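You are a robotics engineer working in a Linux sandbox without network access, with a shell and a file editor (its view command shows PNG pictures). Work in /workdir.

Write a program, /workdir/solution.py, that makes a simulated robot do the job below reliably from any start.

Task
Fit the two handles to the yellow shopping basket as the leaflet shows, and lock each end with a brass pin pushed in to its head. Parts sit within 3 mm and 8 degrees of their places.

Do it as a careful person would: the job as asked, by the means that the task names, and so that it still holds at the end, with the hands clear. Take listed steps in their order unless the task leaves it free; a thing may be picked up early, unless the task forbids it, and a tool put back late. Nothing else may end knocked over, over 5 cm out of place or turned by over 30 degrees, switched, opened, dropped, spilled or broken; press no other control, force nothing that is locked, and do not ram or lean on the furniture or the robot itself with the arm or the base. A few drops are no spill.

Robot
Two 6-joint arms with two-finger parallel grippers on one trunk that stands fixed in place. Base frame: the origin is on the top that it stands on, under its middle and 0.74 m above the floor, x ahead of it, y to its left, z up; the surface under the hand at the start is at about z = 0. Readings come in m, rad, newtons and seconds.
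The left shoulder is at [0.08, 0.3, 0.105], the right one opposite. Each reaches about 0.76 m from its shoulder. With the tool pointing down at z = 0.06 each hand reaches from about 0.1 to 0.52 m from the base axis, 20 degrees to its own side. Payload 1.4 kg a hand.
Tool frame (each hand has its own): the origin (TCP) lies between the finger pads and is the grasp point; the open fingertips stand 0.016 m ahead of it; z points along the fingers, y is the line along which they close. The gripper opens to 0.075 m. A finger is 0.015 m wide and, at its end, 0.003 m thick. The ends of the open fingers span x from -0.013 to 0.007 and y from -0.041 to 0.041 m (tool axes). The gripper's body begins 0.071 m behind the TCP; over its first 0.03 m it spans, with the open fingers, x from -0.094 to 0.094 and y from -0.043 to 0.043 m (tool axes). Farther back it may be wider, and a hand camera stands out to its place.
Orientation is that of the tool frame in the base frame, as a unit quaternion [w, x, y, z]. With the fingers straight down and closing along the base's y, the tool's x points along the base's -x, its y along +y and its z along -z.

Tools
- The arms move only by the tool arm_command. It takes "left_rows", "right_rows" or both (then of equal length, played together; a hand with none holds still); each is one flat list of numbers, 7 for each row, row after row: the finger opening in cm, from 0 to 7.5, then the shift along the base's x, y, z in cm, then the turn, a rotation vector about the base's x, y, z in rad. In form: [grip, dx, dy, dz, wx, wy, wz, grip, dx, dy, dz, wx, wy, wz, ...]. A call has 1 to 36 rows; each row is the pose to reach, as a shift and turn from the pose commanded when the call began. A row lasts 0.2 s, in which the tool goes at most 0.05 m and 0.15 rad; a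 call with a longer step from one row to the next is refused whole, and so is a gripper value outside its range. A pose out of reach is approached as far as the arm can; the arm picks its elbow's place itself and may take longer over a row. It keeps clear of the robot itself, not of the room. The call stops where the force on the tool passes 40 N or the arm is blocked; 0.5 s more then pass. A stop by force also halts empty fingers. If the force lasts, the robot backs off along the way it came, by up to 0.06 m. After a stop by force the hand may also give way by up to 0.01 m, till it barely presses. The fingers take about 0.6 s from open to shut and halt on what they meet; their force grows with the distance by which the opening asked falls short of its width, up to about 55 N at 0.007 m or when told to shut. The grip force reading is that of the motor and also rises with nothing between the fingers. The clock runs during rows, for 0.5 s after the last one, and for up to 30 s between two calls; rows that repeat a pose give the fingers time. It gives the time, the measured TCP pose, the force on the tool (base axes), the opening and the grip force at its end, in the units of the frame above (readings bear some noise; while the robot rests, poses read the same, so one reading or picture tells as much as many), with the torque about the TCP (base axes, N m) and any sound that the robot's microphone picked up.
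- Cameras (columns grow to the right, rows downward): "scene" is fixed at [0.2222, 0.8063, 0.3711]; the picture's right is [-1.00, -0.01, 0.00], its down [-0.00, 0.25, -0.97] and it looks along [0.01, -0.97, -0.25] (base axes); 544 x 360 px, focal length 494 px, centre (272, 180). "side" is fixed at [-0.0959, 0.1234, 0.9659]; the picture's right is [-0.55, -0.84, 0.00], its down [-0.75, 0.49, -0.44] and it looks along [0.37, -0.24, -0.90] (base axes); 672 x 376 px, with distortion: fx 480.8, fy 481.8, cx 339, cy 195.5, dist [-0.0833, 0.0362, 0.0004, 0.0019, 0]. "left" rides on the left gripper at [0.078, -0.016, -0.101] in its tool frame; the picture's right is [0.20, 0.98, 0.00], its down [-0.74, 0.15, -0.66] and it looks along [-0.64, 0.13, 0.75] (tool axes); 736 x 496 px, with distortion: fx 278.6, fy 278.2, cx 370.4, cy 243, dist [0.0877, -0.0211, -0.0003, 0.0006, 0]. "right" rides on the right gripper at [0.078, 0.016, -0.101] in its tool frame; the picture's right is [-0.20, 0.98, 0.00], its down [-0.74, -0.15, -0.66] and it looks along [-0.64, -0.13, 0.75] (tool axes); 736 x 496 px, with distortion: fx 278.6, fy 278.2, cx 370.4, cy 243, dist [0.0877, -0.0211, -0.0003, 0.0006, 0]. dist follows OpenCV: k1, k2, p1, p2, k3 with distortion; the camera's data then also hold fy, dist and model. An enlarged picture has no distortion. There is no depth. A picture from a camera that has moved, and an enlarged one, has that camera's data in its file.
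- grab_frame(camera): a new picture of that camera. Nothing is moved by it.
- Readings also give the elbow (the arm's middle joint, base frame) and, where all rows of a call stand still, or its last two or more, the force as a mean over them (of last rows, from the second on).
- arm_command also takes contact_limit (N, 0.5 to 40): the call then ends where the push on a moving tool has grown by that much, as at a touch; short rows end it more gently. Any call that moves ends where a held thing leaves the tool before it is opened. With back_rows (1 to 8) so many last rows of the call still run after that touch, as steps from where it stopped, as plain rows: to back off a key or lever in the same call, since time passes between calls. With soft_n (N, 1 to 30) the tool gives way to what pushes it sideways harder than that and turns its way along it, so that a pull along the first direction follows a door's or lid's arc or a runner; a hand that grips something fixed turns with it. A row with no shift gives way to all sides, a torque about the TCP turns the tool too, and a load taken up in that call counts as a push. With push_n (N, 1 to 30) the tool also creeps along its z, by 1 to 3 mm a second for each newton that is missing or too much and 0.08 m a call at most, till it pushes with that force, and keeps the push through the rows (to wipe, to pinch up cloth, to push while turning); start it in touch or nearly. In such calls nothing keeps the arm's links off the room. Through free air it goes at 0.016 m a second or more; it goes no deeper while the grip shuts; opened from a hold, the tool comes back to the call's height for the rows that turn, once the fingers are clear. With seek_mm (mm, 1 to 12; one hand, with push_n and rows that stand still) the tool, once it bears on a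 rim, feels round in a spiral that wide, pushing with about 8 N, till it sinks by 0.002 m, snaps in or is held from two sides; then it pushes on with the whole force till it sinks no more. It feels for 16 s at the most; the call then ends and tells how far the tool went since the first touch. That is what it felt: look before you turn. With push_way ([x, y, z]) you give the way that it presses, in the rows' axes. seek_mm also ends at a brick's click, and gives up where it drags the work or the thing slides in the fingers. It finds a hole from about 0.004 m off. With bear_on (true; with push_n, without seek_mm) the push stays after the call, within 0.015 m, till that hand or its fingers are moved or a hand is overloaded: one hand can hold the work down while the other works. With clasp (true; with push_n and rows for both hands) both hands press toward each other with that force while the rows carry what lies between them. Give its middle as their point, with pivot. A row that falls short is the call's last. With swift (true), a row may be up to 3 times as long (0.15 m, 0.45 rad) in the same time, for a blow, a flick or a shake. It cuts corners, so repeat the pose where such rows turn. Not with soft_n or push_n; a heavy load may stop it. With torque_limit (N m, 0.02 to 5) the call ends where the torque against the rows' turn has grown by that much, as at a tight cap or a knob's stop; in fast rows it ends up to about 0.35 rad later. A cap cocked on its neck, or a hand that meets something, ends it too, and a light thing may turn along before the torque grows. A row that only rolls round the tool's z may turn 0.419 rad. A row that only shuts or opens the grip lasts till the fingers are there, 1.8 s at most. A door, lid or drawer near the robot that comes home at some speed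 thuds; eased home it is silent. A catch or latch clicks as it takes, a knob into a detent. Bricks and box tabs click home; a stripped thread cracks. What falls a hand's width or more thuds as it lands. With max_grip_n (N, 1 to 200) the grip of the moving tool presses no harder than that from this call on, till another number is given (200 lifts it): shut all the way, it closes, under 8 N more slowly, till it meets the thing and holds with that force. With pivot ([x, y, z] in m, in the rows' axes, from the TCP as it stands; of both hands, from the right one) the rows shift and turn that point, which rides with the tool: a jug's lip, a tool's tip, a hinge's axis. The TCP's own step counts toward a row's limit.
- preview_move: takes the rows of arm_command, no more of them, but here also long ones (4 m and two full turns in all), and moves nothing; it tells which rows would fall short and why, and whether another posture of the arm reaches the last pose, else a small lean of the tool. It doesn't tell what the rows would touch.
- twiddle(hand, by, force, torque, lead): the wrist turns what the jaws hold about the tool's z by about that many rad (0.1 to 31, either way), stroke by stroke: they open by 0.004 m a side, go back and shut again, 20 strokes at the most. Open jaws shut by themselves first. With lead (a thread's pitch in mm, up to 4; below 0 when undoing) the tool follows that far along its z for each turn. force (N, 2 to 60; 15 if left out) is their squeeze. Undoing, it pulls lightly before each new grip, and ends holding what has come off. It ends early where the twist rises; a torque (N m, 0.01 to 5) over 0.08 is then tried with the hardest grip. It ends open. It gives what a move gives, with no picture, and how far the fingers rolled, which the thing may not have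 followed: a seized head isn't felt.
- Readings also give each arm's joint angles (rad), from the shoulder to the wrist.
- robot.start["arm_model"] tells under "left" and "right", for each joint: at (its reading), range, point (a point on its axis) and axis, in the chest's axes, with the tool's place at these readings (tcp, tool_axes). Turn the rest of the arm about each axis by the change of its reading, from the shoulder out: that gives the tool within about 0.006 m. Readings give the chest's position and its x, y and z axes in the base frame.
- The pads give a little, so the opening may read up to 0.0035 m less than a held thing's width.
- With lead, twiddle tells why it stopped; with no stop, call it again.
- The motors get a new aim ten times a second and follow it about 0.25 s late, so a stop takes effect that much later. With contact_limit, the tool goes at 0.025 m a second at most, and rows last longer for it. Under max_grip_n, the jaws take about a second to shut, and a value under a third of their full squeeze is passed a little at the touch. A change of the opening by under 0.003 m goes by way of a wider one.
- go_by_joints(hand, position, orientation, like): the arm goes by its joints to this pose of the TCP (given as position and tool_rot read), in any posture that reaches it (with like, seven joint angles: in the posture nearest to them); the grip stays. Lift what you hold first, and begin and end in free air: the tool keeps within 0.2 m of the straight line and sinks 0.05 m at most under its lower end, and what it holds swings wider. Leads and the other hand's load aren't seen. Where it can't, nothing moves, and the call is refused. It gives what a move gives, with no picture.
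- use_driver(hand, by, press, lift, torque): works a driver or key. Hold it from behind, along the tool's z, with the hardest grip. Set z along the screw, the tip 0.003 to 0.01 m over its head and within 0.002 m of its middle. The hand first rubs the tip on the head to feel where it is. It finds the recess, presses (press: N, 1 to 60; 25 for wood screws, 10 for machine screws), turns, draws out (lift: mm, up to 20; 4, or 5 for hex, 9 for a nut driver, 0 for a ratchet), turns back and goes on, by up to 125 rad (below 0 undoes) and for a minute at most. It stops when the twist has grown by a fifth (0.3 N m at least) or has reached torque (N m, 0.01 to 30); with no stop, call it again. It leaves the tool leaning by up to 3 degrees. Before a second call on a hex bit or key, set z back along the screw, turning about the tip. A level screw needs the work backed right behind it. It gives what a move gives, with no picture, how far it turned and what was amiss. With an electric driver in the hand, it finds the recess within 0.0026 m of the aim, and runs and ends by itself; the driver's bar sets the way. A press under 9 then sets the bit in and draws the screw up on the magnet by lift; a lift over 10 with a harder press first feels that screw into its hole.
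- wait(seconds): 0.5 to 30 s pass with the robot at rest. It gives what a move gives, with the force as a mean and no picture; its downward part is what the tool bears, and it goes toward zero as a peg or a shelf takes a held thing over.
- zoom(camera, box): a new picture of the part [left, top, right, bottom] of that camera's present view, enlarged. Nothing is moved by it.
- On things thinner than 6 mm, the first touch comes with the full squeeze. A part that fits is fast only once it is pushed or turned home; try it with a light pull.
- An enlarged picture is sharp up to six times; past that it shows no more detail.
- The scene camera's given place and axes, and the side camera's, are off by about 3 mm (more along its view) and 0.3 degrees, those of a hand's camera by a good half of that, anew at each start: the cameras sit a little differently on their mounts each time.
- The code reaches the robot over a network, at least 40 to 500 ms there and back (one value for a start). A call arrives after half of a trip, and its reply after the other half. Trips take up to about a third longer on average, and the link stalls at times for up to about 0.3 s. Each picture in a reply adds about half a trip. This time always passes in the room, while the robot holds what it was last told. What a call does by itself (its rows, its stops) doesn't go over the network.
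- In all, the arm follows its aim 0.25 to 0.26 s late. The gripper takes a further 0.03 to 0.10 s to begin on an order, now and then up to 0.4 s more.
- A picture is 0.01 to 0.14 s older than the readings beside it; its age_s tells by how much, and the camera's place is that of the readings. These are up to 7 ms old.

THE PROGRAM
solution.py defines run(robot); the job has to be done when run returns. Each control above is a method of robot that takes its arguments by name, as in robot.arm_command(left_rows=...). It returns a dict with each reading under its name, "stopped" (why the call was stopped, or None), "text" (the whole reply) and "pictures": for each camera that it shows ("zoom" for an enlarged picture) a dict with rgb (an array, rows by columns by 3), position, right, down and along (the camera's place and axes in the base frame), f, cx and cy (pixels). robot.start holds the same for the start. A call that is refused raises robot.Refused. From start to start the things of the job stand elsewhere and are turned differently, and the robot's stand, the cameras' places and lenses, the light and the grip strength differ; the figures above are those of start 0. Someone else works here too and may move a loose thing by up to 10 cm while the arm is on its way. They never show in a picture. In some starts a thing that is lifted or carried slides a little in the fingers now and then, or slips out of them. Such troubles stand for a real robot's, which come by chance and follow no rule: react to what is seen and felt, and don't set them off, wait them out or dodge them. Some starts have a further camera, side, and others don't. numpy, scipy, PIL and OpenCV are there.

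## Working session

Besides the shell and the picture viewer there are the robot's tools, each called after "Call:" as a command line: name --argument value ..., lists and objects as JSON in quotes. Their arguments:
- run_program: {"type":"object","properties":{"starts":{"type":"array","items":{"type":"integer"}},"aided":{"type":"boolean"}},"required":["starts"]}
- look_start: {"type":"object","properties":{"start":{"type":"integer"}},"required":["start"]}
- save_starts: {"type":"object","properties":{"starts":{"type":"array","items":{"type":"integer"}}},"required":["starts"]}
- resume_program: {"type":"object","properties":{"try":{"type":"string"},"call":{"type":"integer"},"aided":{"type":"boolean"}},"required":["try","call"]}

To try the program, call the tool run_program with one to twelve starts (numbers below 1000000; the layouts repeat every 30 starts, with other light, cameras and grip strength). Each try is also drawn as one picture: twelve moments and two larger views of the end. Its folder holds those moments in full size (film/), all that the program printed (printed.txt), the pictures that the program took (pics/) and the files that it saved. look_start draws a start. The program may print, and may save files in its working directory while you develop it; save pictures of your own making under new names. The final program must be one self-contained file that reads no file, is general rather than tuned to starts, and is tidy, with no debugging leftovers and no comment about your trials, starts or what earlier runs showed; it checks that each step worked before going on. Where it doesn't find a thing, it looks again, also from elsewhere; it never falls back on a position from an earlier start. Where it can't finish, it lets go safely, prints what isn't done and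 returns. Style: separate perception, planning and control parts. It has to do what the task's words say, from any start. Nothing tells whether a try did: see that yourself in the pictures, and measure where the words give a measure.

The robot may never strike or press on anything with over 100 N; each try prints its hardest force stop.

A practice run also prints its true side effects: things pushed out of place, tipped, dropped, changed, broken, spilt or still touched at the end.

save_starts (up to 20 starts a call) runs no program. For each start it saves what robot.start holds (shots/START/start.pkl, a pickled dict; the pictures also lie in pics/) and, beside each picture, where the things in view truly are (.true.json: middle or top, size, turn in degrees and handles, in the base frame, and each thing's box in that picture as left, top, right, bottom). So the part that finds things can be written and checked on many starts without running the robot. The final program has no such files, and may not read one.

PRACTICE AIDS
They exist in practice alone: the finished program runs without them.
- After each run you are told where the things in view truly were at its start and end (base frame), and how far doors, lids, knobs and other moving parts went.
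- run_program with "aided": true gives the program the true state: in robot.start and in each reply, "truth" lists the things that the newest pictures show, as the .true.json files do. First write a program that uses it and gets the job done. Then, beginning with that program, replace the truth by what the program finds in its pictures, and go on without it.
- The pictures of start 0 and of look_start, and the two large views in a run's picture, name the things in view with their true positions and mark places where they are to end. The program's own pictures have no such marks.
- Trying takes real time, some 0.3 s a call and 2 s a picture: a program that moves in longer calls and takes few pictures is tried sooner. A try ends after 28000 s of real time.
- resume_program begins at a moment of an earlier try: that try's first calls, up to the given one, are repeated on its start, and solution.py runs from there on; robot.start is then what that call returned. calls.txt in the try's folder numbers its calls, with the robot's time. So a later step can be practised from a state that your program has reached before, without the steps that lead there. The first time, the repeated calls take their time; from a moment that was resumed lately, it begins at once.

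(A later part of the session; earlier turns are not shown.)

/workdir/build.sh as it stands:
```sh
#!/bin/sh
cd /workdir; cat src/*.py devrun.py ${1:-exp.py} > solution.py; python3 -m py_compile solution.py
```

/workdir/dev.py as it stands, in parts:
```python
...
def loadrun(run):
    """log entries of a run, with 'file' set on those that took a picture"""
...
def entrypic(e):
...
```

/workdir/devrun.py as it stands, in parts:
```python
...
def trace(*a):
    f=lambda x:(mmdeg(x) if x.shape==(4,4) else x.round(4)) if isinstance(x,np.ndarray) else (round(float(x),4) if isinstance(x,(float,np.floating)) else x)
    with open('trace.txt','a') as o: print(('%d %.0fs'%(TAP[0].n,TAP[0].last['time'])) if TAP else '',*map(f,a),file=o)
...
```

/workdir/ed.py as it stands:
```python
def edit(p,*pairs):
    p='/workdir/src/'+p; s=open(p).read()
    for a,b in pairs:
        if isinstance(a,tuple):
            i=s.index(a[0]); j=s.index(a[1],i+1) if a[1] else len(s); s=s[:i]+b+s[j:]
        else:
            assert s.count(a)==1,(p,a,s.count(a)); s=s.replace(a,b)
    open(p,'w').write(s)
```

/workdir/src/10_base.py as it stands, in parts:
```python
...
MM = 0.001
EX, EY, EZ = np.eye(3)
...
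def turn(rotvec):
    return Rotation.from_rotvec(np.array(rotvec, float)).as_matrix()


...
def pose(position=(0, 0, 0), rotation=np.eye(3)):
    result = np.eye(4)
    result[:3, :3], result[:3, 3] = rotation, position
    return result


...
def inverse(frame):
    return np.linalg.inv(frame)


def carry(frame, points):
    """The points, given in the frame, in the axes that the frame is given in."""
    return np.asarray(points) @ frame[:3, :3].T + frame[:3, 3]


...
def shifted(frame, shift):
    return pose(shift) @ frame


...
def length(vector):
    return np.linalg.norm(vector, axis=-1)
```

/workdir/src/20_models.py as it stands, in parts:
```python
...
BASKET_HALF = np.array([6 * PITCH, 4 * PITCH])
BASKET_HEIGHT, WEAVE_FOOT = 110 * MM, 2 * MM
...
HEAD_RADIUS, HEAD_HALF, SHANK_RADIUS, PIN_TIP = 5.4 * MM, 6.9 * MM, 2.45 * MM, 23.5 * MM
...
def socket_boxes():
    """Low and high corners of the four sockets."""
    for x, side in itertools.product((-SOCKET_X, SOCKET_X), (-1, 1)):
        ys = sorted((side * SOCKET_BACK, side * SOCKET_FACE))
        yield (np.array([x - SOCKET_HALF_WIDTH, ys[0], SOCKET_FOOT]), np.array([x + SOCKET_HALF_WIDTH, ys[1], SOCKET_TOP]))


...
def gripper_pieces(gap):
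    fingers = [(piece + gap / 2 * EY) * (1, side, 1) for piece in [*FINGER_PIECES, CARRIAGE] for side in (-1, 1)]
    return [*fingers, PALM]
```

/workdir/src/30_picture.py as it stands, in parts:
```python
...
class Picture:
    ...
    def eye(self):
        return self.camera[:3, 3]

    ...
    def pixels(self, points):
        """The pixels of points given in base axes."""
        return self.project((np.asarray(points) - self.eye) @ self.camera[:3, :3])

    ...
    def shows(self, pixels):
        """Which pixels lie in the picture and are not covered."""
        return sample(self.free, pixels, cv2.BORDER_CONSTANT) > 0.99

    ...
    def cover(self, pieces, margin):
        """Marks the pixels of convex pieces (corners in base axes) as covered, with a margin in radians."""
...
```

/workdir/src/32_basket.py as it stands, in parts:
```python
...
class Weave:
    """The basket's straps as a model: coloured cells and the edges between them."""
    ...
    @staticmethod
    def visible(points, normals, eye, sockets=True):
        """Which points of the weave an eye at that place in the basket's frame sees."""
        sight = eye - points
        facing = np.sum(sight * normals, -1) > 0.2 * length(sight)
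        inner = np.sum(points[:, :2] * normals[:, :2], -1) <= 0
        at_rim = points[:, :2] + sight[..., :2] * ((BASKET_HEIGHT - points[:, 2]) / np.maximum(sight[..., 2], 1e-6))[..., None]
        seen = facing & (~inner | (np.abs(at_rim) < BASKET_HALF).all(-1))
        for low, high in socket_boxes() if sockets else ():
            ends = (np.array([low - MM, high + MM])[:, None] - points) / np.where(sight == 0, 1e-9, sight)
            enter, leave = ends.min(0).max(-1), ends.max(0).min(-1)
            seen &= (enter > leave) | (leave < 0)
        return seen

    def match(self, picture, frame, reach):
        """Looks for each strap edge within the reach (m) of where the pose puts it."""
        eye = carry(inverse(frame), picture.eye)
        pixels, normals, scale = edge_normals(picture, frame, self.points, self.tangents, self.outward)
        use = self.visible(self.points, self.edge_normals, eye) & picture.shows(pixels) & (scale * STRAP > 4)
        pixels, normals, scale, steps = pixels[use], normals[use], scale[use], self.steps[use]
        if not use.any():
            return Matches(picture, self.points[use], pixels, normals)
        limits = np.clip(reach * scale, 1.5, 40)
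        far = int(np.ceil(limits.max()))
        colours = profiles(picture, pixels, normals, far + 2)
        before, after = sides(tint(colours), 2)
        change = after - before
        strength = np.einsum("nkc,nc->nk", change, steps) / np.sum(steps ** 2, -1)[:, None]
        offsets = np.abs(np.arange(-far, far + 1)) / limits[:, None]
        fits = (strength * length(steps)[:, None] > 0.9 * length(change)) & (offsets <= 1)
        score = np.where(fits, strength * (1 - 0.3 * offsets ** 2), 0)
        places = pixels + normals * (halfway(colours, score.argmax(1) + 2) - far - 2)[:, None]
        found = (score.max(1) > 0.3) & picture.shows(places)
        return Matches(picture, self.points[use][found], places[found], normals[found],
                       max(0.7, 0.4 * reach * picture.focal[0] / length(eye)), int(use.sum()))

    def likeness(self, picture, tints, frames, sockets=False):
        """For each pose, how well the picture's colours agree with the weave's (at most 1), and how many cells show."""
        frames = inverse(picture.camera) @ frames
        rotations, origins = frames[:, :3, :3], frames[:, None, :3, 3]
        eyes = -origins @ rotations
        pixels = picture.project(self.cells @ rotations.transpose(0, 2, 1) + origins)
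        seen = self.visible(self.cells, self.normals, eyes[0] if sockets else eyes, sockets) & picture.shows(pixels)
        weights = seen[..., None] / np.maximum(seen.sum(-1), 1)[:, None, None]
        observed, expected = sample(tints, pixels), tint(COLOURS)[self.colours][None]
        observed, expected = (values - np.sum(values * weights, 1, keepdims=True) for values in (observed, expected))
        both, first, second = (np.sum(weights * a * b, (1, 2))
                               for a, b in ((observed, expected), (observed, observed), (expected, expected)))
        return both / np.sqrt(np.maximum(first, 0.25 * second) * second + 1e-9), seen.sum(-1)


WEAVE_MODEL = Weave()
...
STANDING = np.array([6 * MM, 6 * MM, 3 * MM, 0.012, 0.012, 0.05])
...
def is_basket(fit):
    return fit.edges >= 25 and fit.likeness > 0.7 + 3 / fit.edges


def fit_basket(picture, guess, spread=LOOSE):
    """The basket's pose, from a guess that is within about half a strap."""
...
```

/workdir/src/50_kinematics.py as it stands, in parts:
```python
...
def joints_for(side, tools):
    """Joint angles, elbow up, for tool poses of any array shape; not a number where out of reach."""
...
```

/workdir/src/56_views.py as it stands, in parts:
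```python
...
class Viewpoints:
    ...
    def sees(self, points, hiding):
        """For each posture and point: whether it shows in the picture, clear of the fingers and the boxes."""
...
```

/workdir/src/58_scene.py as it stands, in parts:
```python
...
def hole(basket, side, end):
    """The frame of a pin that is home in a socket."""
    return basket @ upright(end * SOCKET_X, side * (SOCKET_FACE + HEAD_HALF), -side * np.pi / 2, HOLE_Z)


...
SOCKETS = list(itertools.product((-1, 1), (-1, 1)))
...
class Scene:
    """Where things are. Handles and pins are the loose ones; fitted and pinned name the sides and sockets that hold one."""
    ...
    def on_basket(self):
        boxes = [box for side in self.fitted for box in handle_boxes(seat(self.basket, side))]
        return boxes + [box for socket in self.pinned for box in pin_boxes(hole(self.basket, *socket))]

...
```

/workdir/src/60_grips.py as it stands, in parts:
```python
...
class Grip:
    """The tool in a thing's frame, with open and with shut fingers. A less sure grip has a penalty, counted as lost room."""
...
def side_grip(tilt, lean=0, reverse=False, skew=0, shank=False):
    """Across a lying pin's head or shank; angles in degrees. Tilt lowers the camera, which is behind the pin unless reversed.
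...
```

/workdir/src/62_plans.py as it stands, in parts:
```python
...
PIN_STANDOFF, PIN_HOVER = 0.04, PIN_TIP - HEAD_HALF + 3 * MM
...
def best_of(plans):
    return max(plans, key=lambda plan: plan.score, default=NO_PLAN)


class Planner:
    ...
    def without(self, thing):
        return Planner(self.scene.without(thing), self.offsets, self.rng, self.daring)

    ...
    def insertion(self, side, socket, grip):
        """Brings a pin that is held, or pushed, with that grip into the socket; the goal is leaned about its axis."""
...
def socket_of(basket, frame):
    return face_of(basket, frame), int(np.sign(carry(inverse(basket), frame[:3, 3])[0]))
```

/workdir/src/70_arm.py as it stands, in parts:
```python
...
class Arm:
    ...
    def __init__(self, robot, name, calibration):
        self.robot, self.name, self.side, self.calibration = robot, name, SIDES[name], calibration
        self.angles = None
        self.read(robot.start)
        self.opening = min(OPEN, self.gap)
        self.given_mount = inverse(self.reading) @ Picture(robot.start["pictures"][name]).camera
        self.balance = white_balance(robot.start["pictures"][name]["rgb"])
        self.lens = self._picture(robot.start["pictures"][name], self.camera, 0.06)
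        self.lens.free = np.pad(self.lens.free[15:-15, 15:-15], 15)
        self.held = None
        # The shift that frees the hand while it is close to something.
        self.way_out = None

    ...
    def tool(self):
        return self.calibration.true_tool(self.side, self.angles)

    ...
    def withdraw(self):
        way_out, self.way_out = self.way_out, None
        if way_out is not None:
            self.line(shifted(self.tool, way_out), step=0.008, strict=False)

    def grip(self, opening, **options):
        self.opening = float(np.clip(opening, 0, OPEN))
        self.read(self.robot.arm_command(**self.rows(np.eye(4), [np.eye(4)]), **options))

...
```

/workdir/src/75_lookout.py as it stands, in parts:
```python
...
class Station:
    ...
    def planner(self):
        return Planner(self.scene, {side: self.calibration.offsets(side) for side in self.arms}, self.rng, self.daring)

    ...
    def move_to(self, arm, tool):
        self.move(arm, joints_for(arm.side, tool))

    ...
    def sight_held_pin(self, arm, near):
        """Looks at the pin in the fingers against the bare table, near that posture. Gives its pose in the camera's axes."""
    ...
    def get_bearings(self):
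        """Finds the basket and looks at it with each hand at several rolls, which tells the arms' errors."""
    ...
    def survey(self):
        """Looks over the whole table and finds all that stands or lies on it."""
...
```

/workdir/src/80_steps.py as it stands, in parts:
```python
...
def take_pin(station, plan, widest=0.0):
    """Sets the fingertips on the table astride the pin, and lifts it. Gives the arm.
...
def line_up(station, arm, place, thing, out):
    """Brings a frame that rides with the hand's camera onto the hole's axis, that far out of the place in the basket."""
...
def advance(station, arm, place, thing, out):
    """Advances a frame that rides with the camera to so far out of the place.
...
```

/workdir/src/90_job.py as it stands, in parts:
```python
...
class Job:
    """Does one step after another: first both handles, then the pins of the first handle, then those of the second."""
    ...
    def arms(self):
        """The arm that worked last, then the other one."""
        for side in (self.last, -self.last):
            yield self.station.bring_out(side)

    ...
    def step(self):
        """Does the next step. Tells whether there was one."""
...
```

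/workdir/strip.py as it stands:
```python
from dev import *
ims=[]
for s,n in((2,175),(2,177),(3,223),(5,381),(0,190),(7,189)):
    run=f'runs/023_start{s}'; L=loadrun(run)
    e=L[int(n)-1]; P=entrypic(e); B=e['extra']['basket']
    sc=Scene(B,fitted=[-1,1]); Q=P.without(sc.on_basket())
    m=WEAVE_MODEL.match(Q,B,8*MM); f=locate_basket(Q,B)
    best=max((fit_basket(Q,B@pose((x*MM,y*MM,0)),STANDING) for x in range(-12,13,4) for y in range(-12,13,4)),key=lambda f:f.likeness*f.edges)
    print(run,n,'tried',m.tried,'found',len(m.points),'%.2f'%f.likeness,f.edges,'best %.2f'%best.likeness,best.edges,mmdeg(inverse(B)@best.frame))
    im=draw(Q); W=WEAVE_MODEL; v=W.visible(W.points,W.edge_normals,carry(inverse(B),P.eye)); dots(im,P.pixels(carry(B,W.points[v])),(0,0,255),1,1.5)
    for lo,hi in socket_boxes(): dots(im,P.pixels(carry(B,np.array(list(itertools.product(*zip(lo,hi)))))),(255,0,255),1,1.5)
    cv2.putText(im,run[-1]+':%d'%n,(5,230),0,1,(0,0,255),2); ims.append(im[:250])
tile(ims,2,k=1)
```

View /workdir/tmp/a.png

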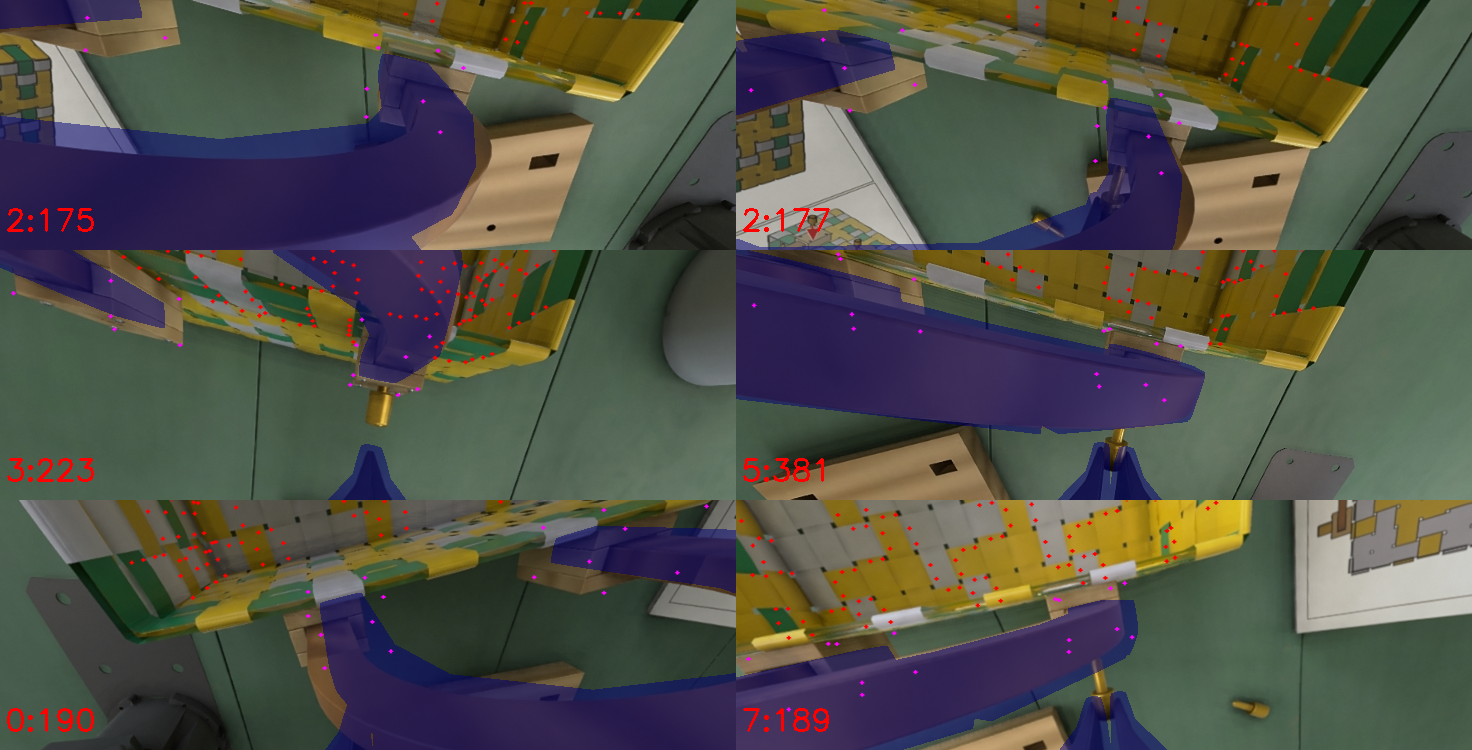

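```bash
cd /workdir && cat > strip2.py <<'E'
from dev import *
import re
def vis(points, normals, eye, sockets=True):
    sight = eye - points
    facing = np.sum(sight * normals, -1) > FACE * length(sight)
    inner = np.sum(points[:, :2] * normals[:, :2], -1) <= 0
    at_rim = points[:, :2] + sight[..., :2] * ((BASKET_HEIGHT - points[:, 2]) / np.maximum(sight[..., 2], 1e-6))[..., None]
    seen = facing & (~inner | (np.abs(at_rim) < np.maximum(BASKET_HALF-RIM,np.abs(points[:,:2])*(normals[:,:2]!=0))).all(-1))
    for low, high in socket_boxes() if sockets else ():
        ends = (np.array([low - MM, high + MM])[:, None] - points) / np.where(sight == 0, 1e-9, sight)
        enter, leave = ends.min(0).max(-1), ends.max(0).min(-1)
        seen &= (enter > leave) | (leave < 0)
    return seen
Weave.visible=staticmethod(vis)
for s,n in((2,177),(3,223),(5,381),(0,190),(0,205),(7,189),(1,237),(7,390),(5,227),(5,276)):
    run=f'runs/023_start{s}'; L=loadrun(run)
    e=L[int(n)-1]; P=entrypic(e); B=e['extra']['basket']
    sc=Scene(B,fitted=[-1,1]); Q=P.without(sc.on_basket()); o=''
    for FACE,RIM in((.2,0),(.2,.003),(.12,.003),(.07,.003)):
        best=max((fit_basket(Q,B@pose((x*MM,y*MM,0)),STANDING) for x in range(-8,9,4) for y in range(-8,9,8)),key=lambda f:f.likeness*f.edges)
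        h=np.array([np.sign(carry(inverse(B),P.eye)[0])*.05,np.sign(carry(inverse(B),P.eye)[1])*.0895,.0885])
        o+=' | %.2f %d %s'%(best.likeness,best.edges,((carry(inverse(B)@best.frame,h)-h)*1e3).round(1))
    print(s,n,o)
E
python strip2.py
cat > visn.py <<'E'
from dev import *
L=loadrun('runs/023_start7'); M={}
for e in L:
    if e['name']=='grab_frame': M[e['kw']['camera']]=e
P=entrypic(M['left']); mount=P.mount
for tilt,rev in((13,1),(0,1),(-12,1),(-20,1),(-28,1),(33,0)):
  for end in(-1,1):
    row=[]
    for lean in(-30,-20,-10,0,10,20,30):
        g=side_grip(tilt,0,bool(rev)); tool=hole(np.eye(4),1,end)@pose(rotation=turn(np.radians(lean)*EX))@pose(-PIN_HOVER*EX)@g.shut
        Q=copy.copy(P); Q.free=np.ones_like(P.free); Q.camera=tool@mount; Q.cover([carry(tool,p) for p in gripper_pieces(.01)],.02); Q=Q.without(Scene(np.eye(4),fitted=[-1,1]).on_basket())
        W=WEAVE_MODEL; row.append(int((W.visible(W.points,W.edge_normals,Q.eye)&Q.shows(Q.pixels(W.points))).sum()))
    print(tilt,rev,end,row)
E
python visn.py
```

```text
2 177  | 0.93 19 [-4.7 -0.1 -0.6] | 0.93 19 [-4.7 -0.1 -0.6] | 0.81 28 [-4.5 -0.1 -0.5] | 0.76 31 [-4.4 -0.1 -0.4]
3 223  | 0.89 20 [-1.2 -0.1  1. ] | 0.90 20 [-1.2 -0.1  1. ] | 0.88 42 [-1.1 -0.1  0.6] | 0.88 42 [-1.1 -0.1  0.6]
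5 381  | 0.69 33 [-2.1 -0.3 -0.8] | 0.94 33 [-2.1 -0.2 -0.8] | 0.94 33 [-2.1 -0.2 -0.8] | 0.94 33 [-2.1 -0.2 -0.8]
0 190  | 0.93 28 [-7.8  2.  -1.2] | 0.93 28 [-7.8  2.  -1.2] | 0.75 30 [-7.6  2.  -1. ] | 0.60 29 [-7.5  2.1 -1. ]
0 205  | 0.92 31 [-3.2  0.2 -1.2] | 0.92 31 [-3.2  0.2 -1.2] | 0.70 34 [-3.   0.3 -1.1] | 0.67 34 [-3.   0.3 -1.1]
7 189  | 0.87 66 [ 2.7 -1.7  0.8] | 0.96 65 [ 2.7 -1.7  0.9] | 0.96 65 [ 2.7 -1.7  0.9] | 0.96 65 [ 2.7 -1.7  0.9]
1 237  | 0.94 25 [-0.6 -0.6  0.3] | 0.95 23 [-0.6  0.1 -0. ] | 0.95 23 [-0.6 -0.2  0. ] | 0.79 23 [-0.6 -0.2  0. ]
7 390  | 0.87 16 [1.8 2.6 2. ] | 0.70 15 [1.8 1.9 2.2] | 0.77 17 [1.8 1.7 2.1] | 0.83 19 [1.8 1.7 2. ]
5 227  | 0.97 69 [0.1 0.  0.4] | 0.97 69 [0.1 0.  0.4] | 0.83 69 [0.1 0.1 0.4] | 0.72 69 [ 0.1 -0.   0.3]
5 276  | 0.98 120 [-0.3  0.3 -0.1] | 0.98 120 [-0.3  0.3 -0.1] | 0.98 120 [-0.3  0.3 -0.1] | 0.98 120 [-0.3  0.3 -0.1]
13 1 -1 [123, 124, 128, 130, 129, 132, 123]
13 1 1 [166, 173, 178, 181, 177, 171, 155]
0 1 -1 [71, 68, 76, 70, 68, 63, 54]
0 1 1 [86, 90, 87, 89, 83, 84, 87]
-12 1 -1 [49, 55, 60, 71, 79, 59, 66]
-12 1 1 [107, 116, 115, 102, 96, 77, 74]
-20 1 -1 [0, 0, 23, 58, 73, 56, 74]
-20 1 1 [117, 121, 116, 98, 78, 34, 0]
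-28 1 -1 [107, 85, 67, 95, 100, 68, 71]
-28 1 1 [134, 113, 98, 86, 103, 88, 84]
33 0 -1 [123, 128, 129, 137, 138, 140, 135]
33 0 1 [142, 142, 144, 146, 140, 137, 131]
```

```bash
cd /workdir && python - <<'E'
from ed import edit
edit('32_basket.py',
('''    def visible(points, normals, eye, sockets=True):
        """Which points of the weave an eye at that place in the basket's frame sees."""
        sight = eye - points
        facing = np.sum(sight * normals, -1) > 0.2 * length(sight)''','''    def visible(points, normals, eye, slant, sockets=True):
        """Which points of the weave an eye at that place in the basket's frame sees, at that slant or more."""
        sight = eye - points
        facing = np.sum(sight * normals, -1) > slant * length(sight)'''),
('''(np.abs(at_rim) < BASKET_HALF).all(-1))''','''(np.abs(at_rim) < mouth).all(-1))'''),
('''        seen = facing & (~inner''','''        mouth = np.maximum(BASKET_HALF - 3 * MM, np.abs(points[:, :2] * normals[:, :2]))
        seen = facing & (~inner'''),
('self.visible(self.points, self.edge_normals, eye)','self.visible(self.points, self.edge_normals, eye, 0.11)'),
('eyes[0] if sockets else eyes, sockets)','eyes[0] if sockets else eyes, 0.2, sockets)'),
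('fit.edges >= 25 and fit.likeness > 0.7','fit.edges >= 18 and fit.likeness > 0.7'))
edit('70_arm.py',
('''        self.lens.free = np.pad''','''        self.lens.cover([carry(self.tool, piece) for gap in (0, 0.02) for piece in gripper_pieces(gap)], 0.06)
        self.lens.free = np.pad'''))
E
python strip.py | cut -c1-120
cat > exp_grip.py <<'E'
LIMIT=2400
def go(robot):
    J=Job(robot); S=J.station; robot.extra=lambda:{a.name:(a.tool,a.mount) for a in S.arms.values()}|{'basket':S.scene.basket,'held':{a.name:a.held.frame for a in S.arms.values() if a.held}}
    S.get_bearings(); S.survey()
    while len(J.seated)<2: J.step()
    plan=best_of(map(S.planner().lock,SOCKETS)); socket=socket_of(S.scene.basket,plan.goal)
    near=joints_for(plan.side,plan.goal@pose(-PIN_STANDOFF*EX)@plan.grip.shut)
    arm=take_pin(S,plan)
    rng=np.random.default_rng(int(abs(robot.start['left_position'][2]*1e4+robot.start['right_position'][2]*1e7)))
    trials=[(f,dz) for f in(1,3) for dz in(-1.3,1.3)]+[(2,0),(2,-2),(2,2)]; trials=[trials[i] for i in rng.permutation(len(trials))]
    for force,dz in trials[:6]:
        pin=S.sight_held_pin(arm,near); held=inverse(arm.held.frame)
        p=S.planner().insertion(arm.side,socket,Grip(held,held,0,2*HEAD_RADIUS))
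        place=shifted(inverse(S.scene.basket)@p.goal,(0.3+dz)*MM*EZ)
        S.move_to(arm,p.goal@pose(-PIN_STANDOFF*EX)@held)
        arm.grip(0,max_grip_n=force); trace('TRIAL',force,dz,'gap',arm.gap,arm.reply[arm.name+'_grip_force'])
        line_up(S,arm,place,pin,PIN_HOVER); out=PIN_HOVER; given=0
        for k in range(6):
            out,gave=advance(S,arm,place,pin,out-4.5*MM); given+=gave
            if out<7*MM: break
        trace('RESULT',force,dz,'out %.1f given %.1f'%(out*1e3,given*1e3),k)
        for k in range(5):
            out,gave=advance(S,arm,place,pin,out+6*MM)
            if out>18*MM: break
        else: print('jammed'); return
        arm.withdraw(); arm.grip(0,max_grip_n=200)
E
./build.sh exp_grip.py
```

```text
runs/023_start2 175 tried 13 found 4 0.00 0 best 0.00 0 [-12. -12.   0.   0.   0.  -0.]Traceback (most recent call last):
  File "/workdir/strip.py", line 10, in <module>
    im=draw(Q); W=WEAVE_MODEL; v=W.visible(W.points,W.edge_normals,carry(inverse(B),P.eye)); dots(im,P.pixels(carry(B,W.points[v])),(0,0,255),1,1.5)
                                 ~~~~~~~~~^^^^^^^^^^^^^^^^^^^^^^^^^^^^^^^^^^^^^^^^^^^^^^^^^
TypeError: Weave.visible() missing 1 required positional argument: 'slant'
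```

Call:
run_program --starts '[8,9,13,15,16,20]' --aided true

```text
start 8: the program ran to its end; ended at 433 s after 289 calls; force stops 0; side effects: shop pin is still touched; picture: runs/024_start8/film.png
truly, at the start (base frame, m): shopping basket middle [0.267, 0.088, 0.055], turned -92.0 degrees; basket handle middle [0.226, 0.291, 0.065], turned -85.0 degrees; brass pin middle [0.149, 0.216, 0.006], turned -119.0 degrees; brass pin middle [0.26, 0.224, 0.006], turned -3.0 degrees; basket handle middle [0.14, -0.067, 0.065], turned -82.0 degrees; brass pin middle [0.407, -0.071, 0.006], turned 12.0 degrees; leaflet middle [0.558, 0.173, 0.133], turned -95.0 degrees; handle holder middle [0.224, 0.316, 0.012], turned -85.0 degrees; wing nut middle [0.275, 0.445, 0.01], turned -20.0 degrees; strap guide middle [0.215, 0.42, 0.017], turned -90.0 degrees; brass spacer middle [0.215, 0.475, 0.011], turned -90.0 degrees; wing nut middle [0.275, 0.52, 0.01], turned -70.0 degrees; roller middle [0.15, 0.435, 0.011], turned -90.0 degrees; brass spacer middle [0.215, 0.525, 0.011], turned -90.0 degrees; roller middle [0.15, 0.505, 0.011], turned -90.0 degrees; handle holder middle [0.144, -0.092, 0.012], turned -82.0 degrees
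truly, at the end (base frame, m): shopping basket middle [0.257, 0.081, 0.056], turned -93.0 degrees; basket handle middle [0.262, 0.163, 0.132], turned -93.0 degrees; brass pin middle [0.149, 0.216, 0.006], turned -119.0 degrees; brass pin middle [0.26, 0.224, 0.006], turned -3.0 degrees; basket handle middle [0.252, 0.001, 0.134], turned -93.0 degrees; brass pin middle [0.202, -0.011, 0.091], turned -4.0 degrees; handle holder middle [0.144, -0.092, 0.012], turned -82.0 degrees; handle holder middle [0.224, 0.316, 0.012], turned -85.0 degrees; strap guide middle [0.215, 0.42, 0.017], turned -90.0 degrees; wing nut middle [0.275, 0.445, 0.01], turned -20.0 degrees; brass spacer middle [0.215, 0.475, 0.011], turned -90.0 degrees; roller middle [0.15, 0.435, 0.011], turned -90.0 degrees; wing nut middle [0.275, 0.52, 0.01], turned -70.0 degrees; brass spacer middle [0.215, 0.525, 0.011], turned -90.0 degrees; roller middle [0.15, 0.505, 0.011], turned -90.0 degrees; leaflet middle [0.558, 0.173, 0.133], turned -95.0 degrees
jammed
real 641 s cpu 48 calls 289 sim 432.6

start 9: the program ran to its end; ended at 397 s after 316 calls; force stops 0; side effects: shop pin is still touched; picture: runs/024_start9/film.png
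truly, at the start (base frame, m): shopping basket middle [0.326, -0.049, 0.055], turned 73.0 degrees; basket handle middle [0.3, 0.175, 0.065], turned -91.0 degrees; brass pin middle [0.158, 0.151, 0.006], turned -139.0 degrees; brass pin middle [0.378, 0.108, 0.006], turned -99.0 degrees; basket handle middle [0.368, -0.256, 0.065], turned -114.0 degrees; brass pin middle [0.31, -0.189, 0.006], turned -103.0 degrees; handle holder middle [0.358, -0.278, 0.012], turned -114.0 degrees; wing nut middle [0.325, 0.295, 0.01], turned -20.0 degrees; wing nut middle [0.325, 0.37, 0.01], turned -70.0 degrees; strap guide middle [0.265, 0.27, 0.017], turned -90.0 degrees; brass spacer middle [0.265, 0.325, 0.011], turned -90.0 degrees; handle holder middle [0.3, 0.2, 0.012], turned -91.0 degrees; brass spacer middle [0.265, 0.375, 0.011], turned -90.0 degrees; roller middle [0.2, 0.285, 0.011], turned -90.0 degrees; roller middle [0.2, 0.355, 0.011], turned -90.0 degrees; cover plate middle [0.376, 0.56, 0.017], turned -90.0 degrees
truly, at the end (base frame, m): shopping basket middle [0.323, -0.042, 0.055], turned 74.0 degrees; basket handle middle [0.345, 0.035, 0.133], turned -106.0 degrees; brass pin middle [0.158, 0.151, 0.006], turned -139.0 degrees; brass pin middle [0.302, 0.064, 0.09], turned 163.0 degrees; basket handle middle [0.3, -0.12, 0.133], turned -106.0 degrees; handle holder middle [0.3, 0.201, 0.012], turned -92.0 degrees; strap guide middle [0.265, 0.27, 0.017], turned -90.0 degrees; wing nut middle [0.325, 0.295, 0.01], turned -20.0 degrees; roller middle [0.2, 0.285, 0.011], turned -90.0 degrees; brass spacer middle [0.265, 0.325, 0.011], turned -90.0 degrees; wing nut middle [0.325, 0.37, 0.01], turned -70.0 degrees; roller middle [0.2, 0.355, 0.011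], turned -90.0 degrees; brass spacer middle [0.265, 0.375, 0.011], turned -90.0 degrees; handle holder middle [0.358, -0.279, 0.012], turned -114.0 degrees; leaflet middle [0.607, -0.051, 0.133], turned -87.0 degrees
jammed
real 638 s cpu 50 calls 316 sim 396.2

start 13: the program crashed; ended at 25 s after 7 calls; force stops 0; side effects: none; picture: runs/024_start13/film.png
truly, at the start (base frame, m): shopping basket middle [0.325, -0.06, 0.055], turned -60.0 degrees; basket handle middle [0.26, 0.135, 0.065], turned -90.0 degrees; brass pin middle [0.312, 0.231, 0.006], turned 69.0 degrees; brass pin middle [0.352, 0.15, 0.006], turned -160.0 degrees; basket handle middle [0.233, -0.248, 0.065], turned -74.0 degrees; brass pin middle [0.143, -0.115, 0.006], turned -45.0 degrees; brass pin middle [0.439, -0.265, 0.006], turned 50.0 degrees; wing nut middle [0.325, 0.295, 0.01], turned -20.0 degrees; wing nut middle [0.325, 0.37, 0.01], turned -70.0 degrees; strap guide middle [0.265, 0.27, 0.017], turned -90.0 degrees; brass spacer middle [0.265, 0.325, 0.011], turned -90.0 degrees; brass spacer middle [0.265, 0.375, 0.011], turned -90.0 degrees; handle holder middle [0.24, -0.272, 0.012], turned -74.0 degrees; handle holder middle [0.26, 0.16, 0.012], turned -90.0 degrees; roller middle [0.2, 0.285, 0.011], turned -90.0 degrees; roller middle [0.2, 0.355, 0.011], turned -90.0 degrees
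truly, at the end (base frame, m): shopping basket middle [0.325, -0.06, 0.055], turned -60.0 degrees; basket handle middle [0.26, 0.135, 0.065], turned -90.0 degrees; brass pin middle [0.312, 0.231, 0.006], turned 69.0 degrees; brass pin middle [0.352, 0.15, 0.006], turned -160.0 degrees; basket handle middle [0.233, -0.248, 0.065], turned -74.0 degrees; brass pin middle [0.143, -0.115, 0.006], turned -45.0 degrees; brass pin middle [0.439, -0.265, 0.006], turned 50.0 degrees; handle holder middle [0.26, 0.16, 0.012], turned -90.0 degrees; roller middle [0.2, 0.285, 0.011], turned -90.0 degrees; strap guide middle [0.265, 0.27, 0.017], turned -90.0 degrees; brass spacer middle [0.265, 0.325, 0.011], turned -90.0 degrees; roller middle [0.2, 0.355, 0.011], turned -90.0 degrees; handle holder middle [0.24, -0.272, 0.012], turned -74.0 degrees; wing nut middle [0.325, 0.295, 0.01], turned -20.0 degrees; brass spacer middle [0.265, 0.375, 0.011], turned -90.0 degrees; wing nut middle [0.325, 0.37, 0.01], turned -70.0 degrees
real 38 s cpu 14 calls 7 sim 19.0
Traceback (most recent call last):
  File "solution.py", line 2742, in run
    try: go(robot)
         ~~^^^^^^^
  File "solution.py", line 2747, in go
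    S.get_bearings(); S.survey()
    ~~~~~~~~~~~~~~^^
  File "solution.py", line 2215, in get_bearings
    index = self.go_to_view(arm, views, untried * share ** 3 * near * rolled)
  File "solution.py", line 2064, in go_to_view
    arm.travel(path, strict=False)
    ~~~~~~~~~~^^^^^^^^^^^^^^^^^^^^
  File "solution.py", line 1931, in travel
    self.follow(tools[np.minimum(np.searchsorted(done, marks), len(tools) - 1)], strict)
    ~~~~~~~~~~~^^^^^^^^^^^^^^^^^^^^^^^^^^^^^^^^^^^^^^^^^^^^^^^^^^^^^^^^^^^^^^^^^^^^^^^^^
  File "solution.py", line 1913, in follow
    self.read(self.robot.arm_command(**self.rows(origin, poses[:count]), **options))
              ~~~~~~~~~~~~~~~~~~~~~~^^^^^^^^^^^^^^^^^^^^^^^^^^^^^^^^^^^^^^^^^^^^^^^
  File "solution.py", line 2705, in call
    r=getattr(s.r,name)(**kw)
Refused: row 9 steps farther than a row can; nothing moved

start 15: the program crashed; ended at 186 s after 119 calls; force stops 0; side effects: shop handle is still touched; picture: runs/024_start15/film.png
truly, at the start (base frame, m): shopping basket middle [0.356, -0.139, 0.055], turned -46.0 degrees; basket handle middle [0.239, 0.047, 0.065], turned -91.0 degrees; brass pin middle [0.102, 0.054, 0.006], turned 84.0 degrees; brass pin middle [0.386, 0.048, 0.006], turned 149.0 degrees; basket handle middle [0.241, -0.324, 0.065], turned -97.0 degrees; brass pin middle [0.314, -0.485, 0.006], turned -4.0 degrees; brass pin middle [0.444, -0.386, 0.006], turned 97.0 degrees; wing nut middle [0.325, 0.27, 0.01], turned -70.0 degrees; wing nut middle [0.325, 0.195, 0.01], turned -20.0 degrees; brass spacer middle [0.265, 0.275, 0.011], turned -90.0 degrees; brass spacer middle [0.265, 0.225, 0.011], turned -90.0 degrees; cover plate middle [0.376, 0.46, 0.017], turned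 -90.0 degrees; plate rest middle [0.375, 0.46, 0.007], turned -90.0 degrees; handle holder middle [0.238, -0.349, 0.012], turned -97.0 degrees; strap guide middle [0.265, 0.17, 0.017], turned -90.0 degrees; roller middle [0.2, 0.255, 0.011], turned -90.0 degrees
truly, at the end (base frame, m): shopping basket middle [0.356, -0.138, 0.055], turned -46.0 degrees; basket handle middle [0.412, -0.196, 0.133], turned -46.0 degrees; brass pin middle [0.102, 0.054, 0.006], turned 84.0 degrees; brass pin middle [0.386, 0.048, 0.006], turned 149.0 degrees; basket handle middle [0.24, -0.323, 0.094], turned -97.0 degrees; brass pin middle [0.314, -0.485, 0.006], turned -4.0 degrees; brass pin middle [0.444, -0.386, 0.006], turned 97.0 degrees; handle holder middle [0.238, -0.349, 0.012], turned -97.0 degrees; brass spacer middle [0.265, 0.275, 0.011], turned -90.0 degrees; wing nut middle [0.325, 0.27, 0.01], turned -70.0 degrees; brass spacer middle [0.265, 0.225, 0.011], turned -90.0 degrees; roller middle [0.2, 0.255, 0.011], turned -90.0 degrees; straightener base middle [0.26, 0.472, 0.03], turned -90.0 degrees; strap guide middle [0.265, 0.17, 0.017], turned -90.0 degrees; wing nut middle [0.325, 0.195, 0.01], turned -20.0 degrees; cover plate middle [0.376, 0.46, 0.017], turned -90.0 degrees
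real 278 s cpu 32 calls 119 sim 185.9
Traceback (most recent call last):
  File "solution.py", line 2742, in run
    try: go(robot)
         ~~^^^^^^^
  File "solution.py", line 2748, in go
    while len(J.seated)<2: J.step()
                           ~~~~~~^^
  File "solution.py", line 2644, in step
    self.next_handle()
    ~~~~~~~~~~~~~~~~^^
  File "solution.py", line 2621, in next_handle
    self.carry_out(seat_handle, plan)
    ~~~~~~~~~~~~~~^^^^^^^^^^^^^^^^^^^
  File "solution.py", line 2589, in carry_out
    step(self.station, plan)
    ~~~~^^^^^^^^^^^^^^^^^^^^
  File "solution.py", line 2448, in seat_handle
    station.move_to(arm, shifted(station.scene.basket @ place, (HANDLE_HOVER + 8 * MM) * EZ) @ plan.grip.shut)
    ~~~~~~~~~~~~~~~^^^^^^^^^^^^^^^^^^^^^^^^^^^^^^^^^^^^^^^^^^^^^^^^^^^^^^^^^^^^^^^^^^^^^^^^^^^^^^^^^^^^^^^^^^^
  File "solution.py", line 2048, in move_to
    self.move(arm, joints_for(arm.side, tool))
    ~~~~~~~~~^^^^^^^^^^^^^^^^^^^^^^^^^^^^^^^^^
  File "solution.py", line 2045, in move
    arm.travel(path)
    ~~~~~~~~~~^^^^^^
  File "solution.py", line 1931, in travel
    self.follow(tools[np.minimum(np.searchsorted(done, marks), len(tools) - 1)], strict)
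    ~~~~~~~~~~~^^^^^^^^^^^^^^^^^^^^^^^^^^^^^^^^^^^^^^^^^^^^^^^^^^^^^^^^^^^^^^^^^^^^^^^^^
  File "solution.py", line 1909, in follow
    raise Stuck(f"a pose is beyond the {self.name} arm's reach")
<run_path>.Stuck: a pose is beyond the right arm's reach

start 16: the program ran to its end; ended at 343 s after 240 calls; force stops 0; side effects: shop pin is still touched; picture: runs/024_start16/film.png
truly, at the start (base frame, m): shopping basket middle [0.206, -0.044, 0.055], turned -83.0 degrees; basket handle middle [0.165, 0.112, 0.065], turned -87.0 degrees; brass pin middle [0.284, 0.212, 0.006], turned -15.0 degrees; brass pin middle [0.281, 0.117, 0.006], turned -133.0 degrees; basket handle middle [0.188, -0.21, 0.065], turned -91.0 degrees; brass pin middle [0.204, -0.33, 0.006], turned 75.0 degrees; brass pin middle [0.339, -0.282, 0.006], turned -93.0 degrees; wing nut middle [0.325, 0.295, 0.01], turned -20.0 degrees; wing nut middle [0.325, 0.37, 0.01], turned -70.0 degrees; strap guide middle [0.265, 0.27, 0.017], turned -90.0 degrees; brass spacer middle [0.265, 0.325, 0.011], turned -90.0 degrees; leaflet middle [0.5, -0.117, 0.133], turned -90.0 degrees; roller middle [0.2, 0.285, 0.011], turned -90.0 degrees; handle holder middle [0.188, -0.235, 0.012], turned -91.0 degrees; cover plate middle [0.376, 0.56, 0.017], turned -90.0 degrees; plate rest middle [0.375, 0.56, 0.007], turned -90.0 degrees
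truly, at the end (base frame, m): shopping basket middle [0.209, -0.052, 0.055], turned -84.0 degrees; basket handle middle [0.201, 0.029, 0.133], turned -84.0 degrees; brass pin middle [0.284, 0.212, 0.006], turned -15.0 degrees; brass pin middle [0.281, 0.117, 0.006], turned -133.0 degrees; basket handle middle [0.217, -0.132, 0.133], turned -84.0 degrees; brass pin middle [0.269, -0.147, 0.089], turned 7.0 degrees; brass pin middle [0.339, -0.282, 0.006], turned -93.0 degrees; handle holder middle [0.187, -0.235, 0.012], turned -91.0 degrees; leaflet middle [0.5, -0.117, 0.133], turned -90.0 degrees; strap guide middle [0.265, 0.27, 0.017], turned -90.0 degrees; brass spacer middle [0.265, 0.325, 0.011], turned -90.0 degrees; wing nut middle [0.325, 0.295, 0.01], turned -20.0 degrees; roller middle [0.2, 0.285, 0.011], turned -90.0 degrees; handle holder middle [0.164, 0.137, 0.012], turned -87.0 degrees
jammed
real 523 s cpu 51 calls 240 sim 342.8

start 20: the program ran to its end; ended at 338 s after 225 calls; force stops 0; side effects: shop pin is still touched; picture: runs/024_start20/film.png
truly, at the start (base frame, m): shopping basket middle [0.273, 0.016, 0.055], turned 88.0 degrees; basket handle middle [0.324, 0.153, 0.065], turned -88.0 degrees; brass pin middle [0.19, 0.223, 0.006], turned 41.0 degrees; brass pin middle [0.374, 0.314, 0.006], turned -119.0 degrees; basket handle middle [0.26, -0.115, 0.065], turned -90.0 degrees; brass pin middle [0.081, -0.158, 0.006], turned 71.0 degrees; brass pin middle [0.297, -0.247, 0.006], turned 106.0 degrees; wing nut middle [0.325, 0.395, 0.01], turned -20.0 degrees; handle holder middle [0.323, 0.178, 0.012], turned -88.0 degrees; strap guide middle [0.265, 0.37, 0.017], turned -90.0 degrees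; brass spacer middle [0.265, 0.425, 0.011], turned -90.0 degrees; wing nut middle [0.325, 0.47, 0.01], turned -70.0 degrees; leaflet middle [0.552, 0.138, 0.133], turned -79.0 degrees; handle holder middle [0.26, -0.14, 0.012], turned -90.0 degrees; roller middle [0.2, 0.385, 0.011], turned -90.0 degrees; brass spacer middle [0.265, 0.475, 0.011], turned -90.0 degrees
truly, at the end (base frame, m): shopping basket middle [0.264, 0.002, 0.057], turned 88.0 degrees; basket handle middle [0.267, 0.085, 0.132], turned -92.0 degrees; brass pin middle [0.211, -0.091, 0.094], turned -2.0 degrees; brass pin middle [0.374, 0.314, 0.006], turned -119.0 degrees; basket handle middle [0.262, -0.077, 0.137], turned -92.0 degrees; brass pin middle [0.081, -0.158, 0.006], turned 71.0 degrees; brass pin middle [0.297, -0.247, 0.006], turned 106.0 degrees; handle holder middle [0.26, -0.14, 0.012], turned -90.0 degrees; handle holder middle [0.323, 0.178, 0.012], turned -88.0 degrees; leaflet middle [0.552, 0.138, 0.133], turned -79.0 degrees
jammed
real 481 s cpu 44 calls 225 sim 337.2
```

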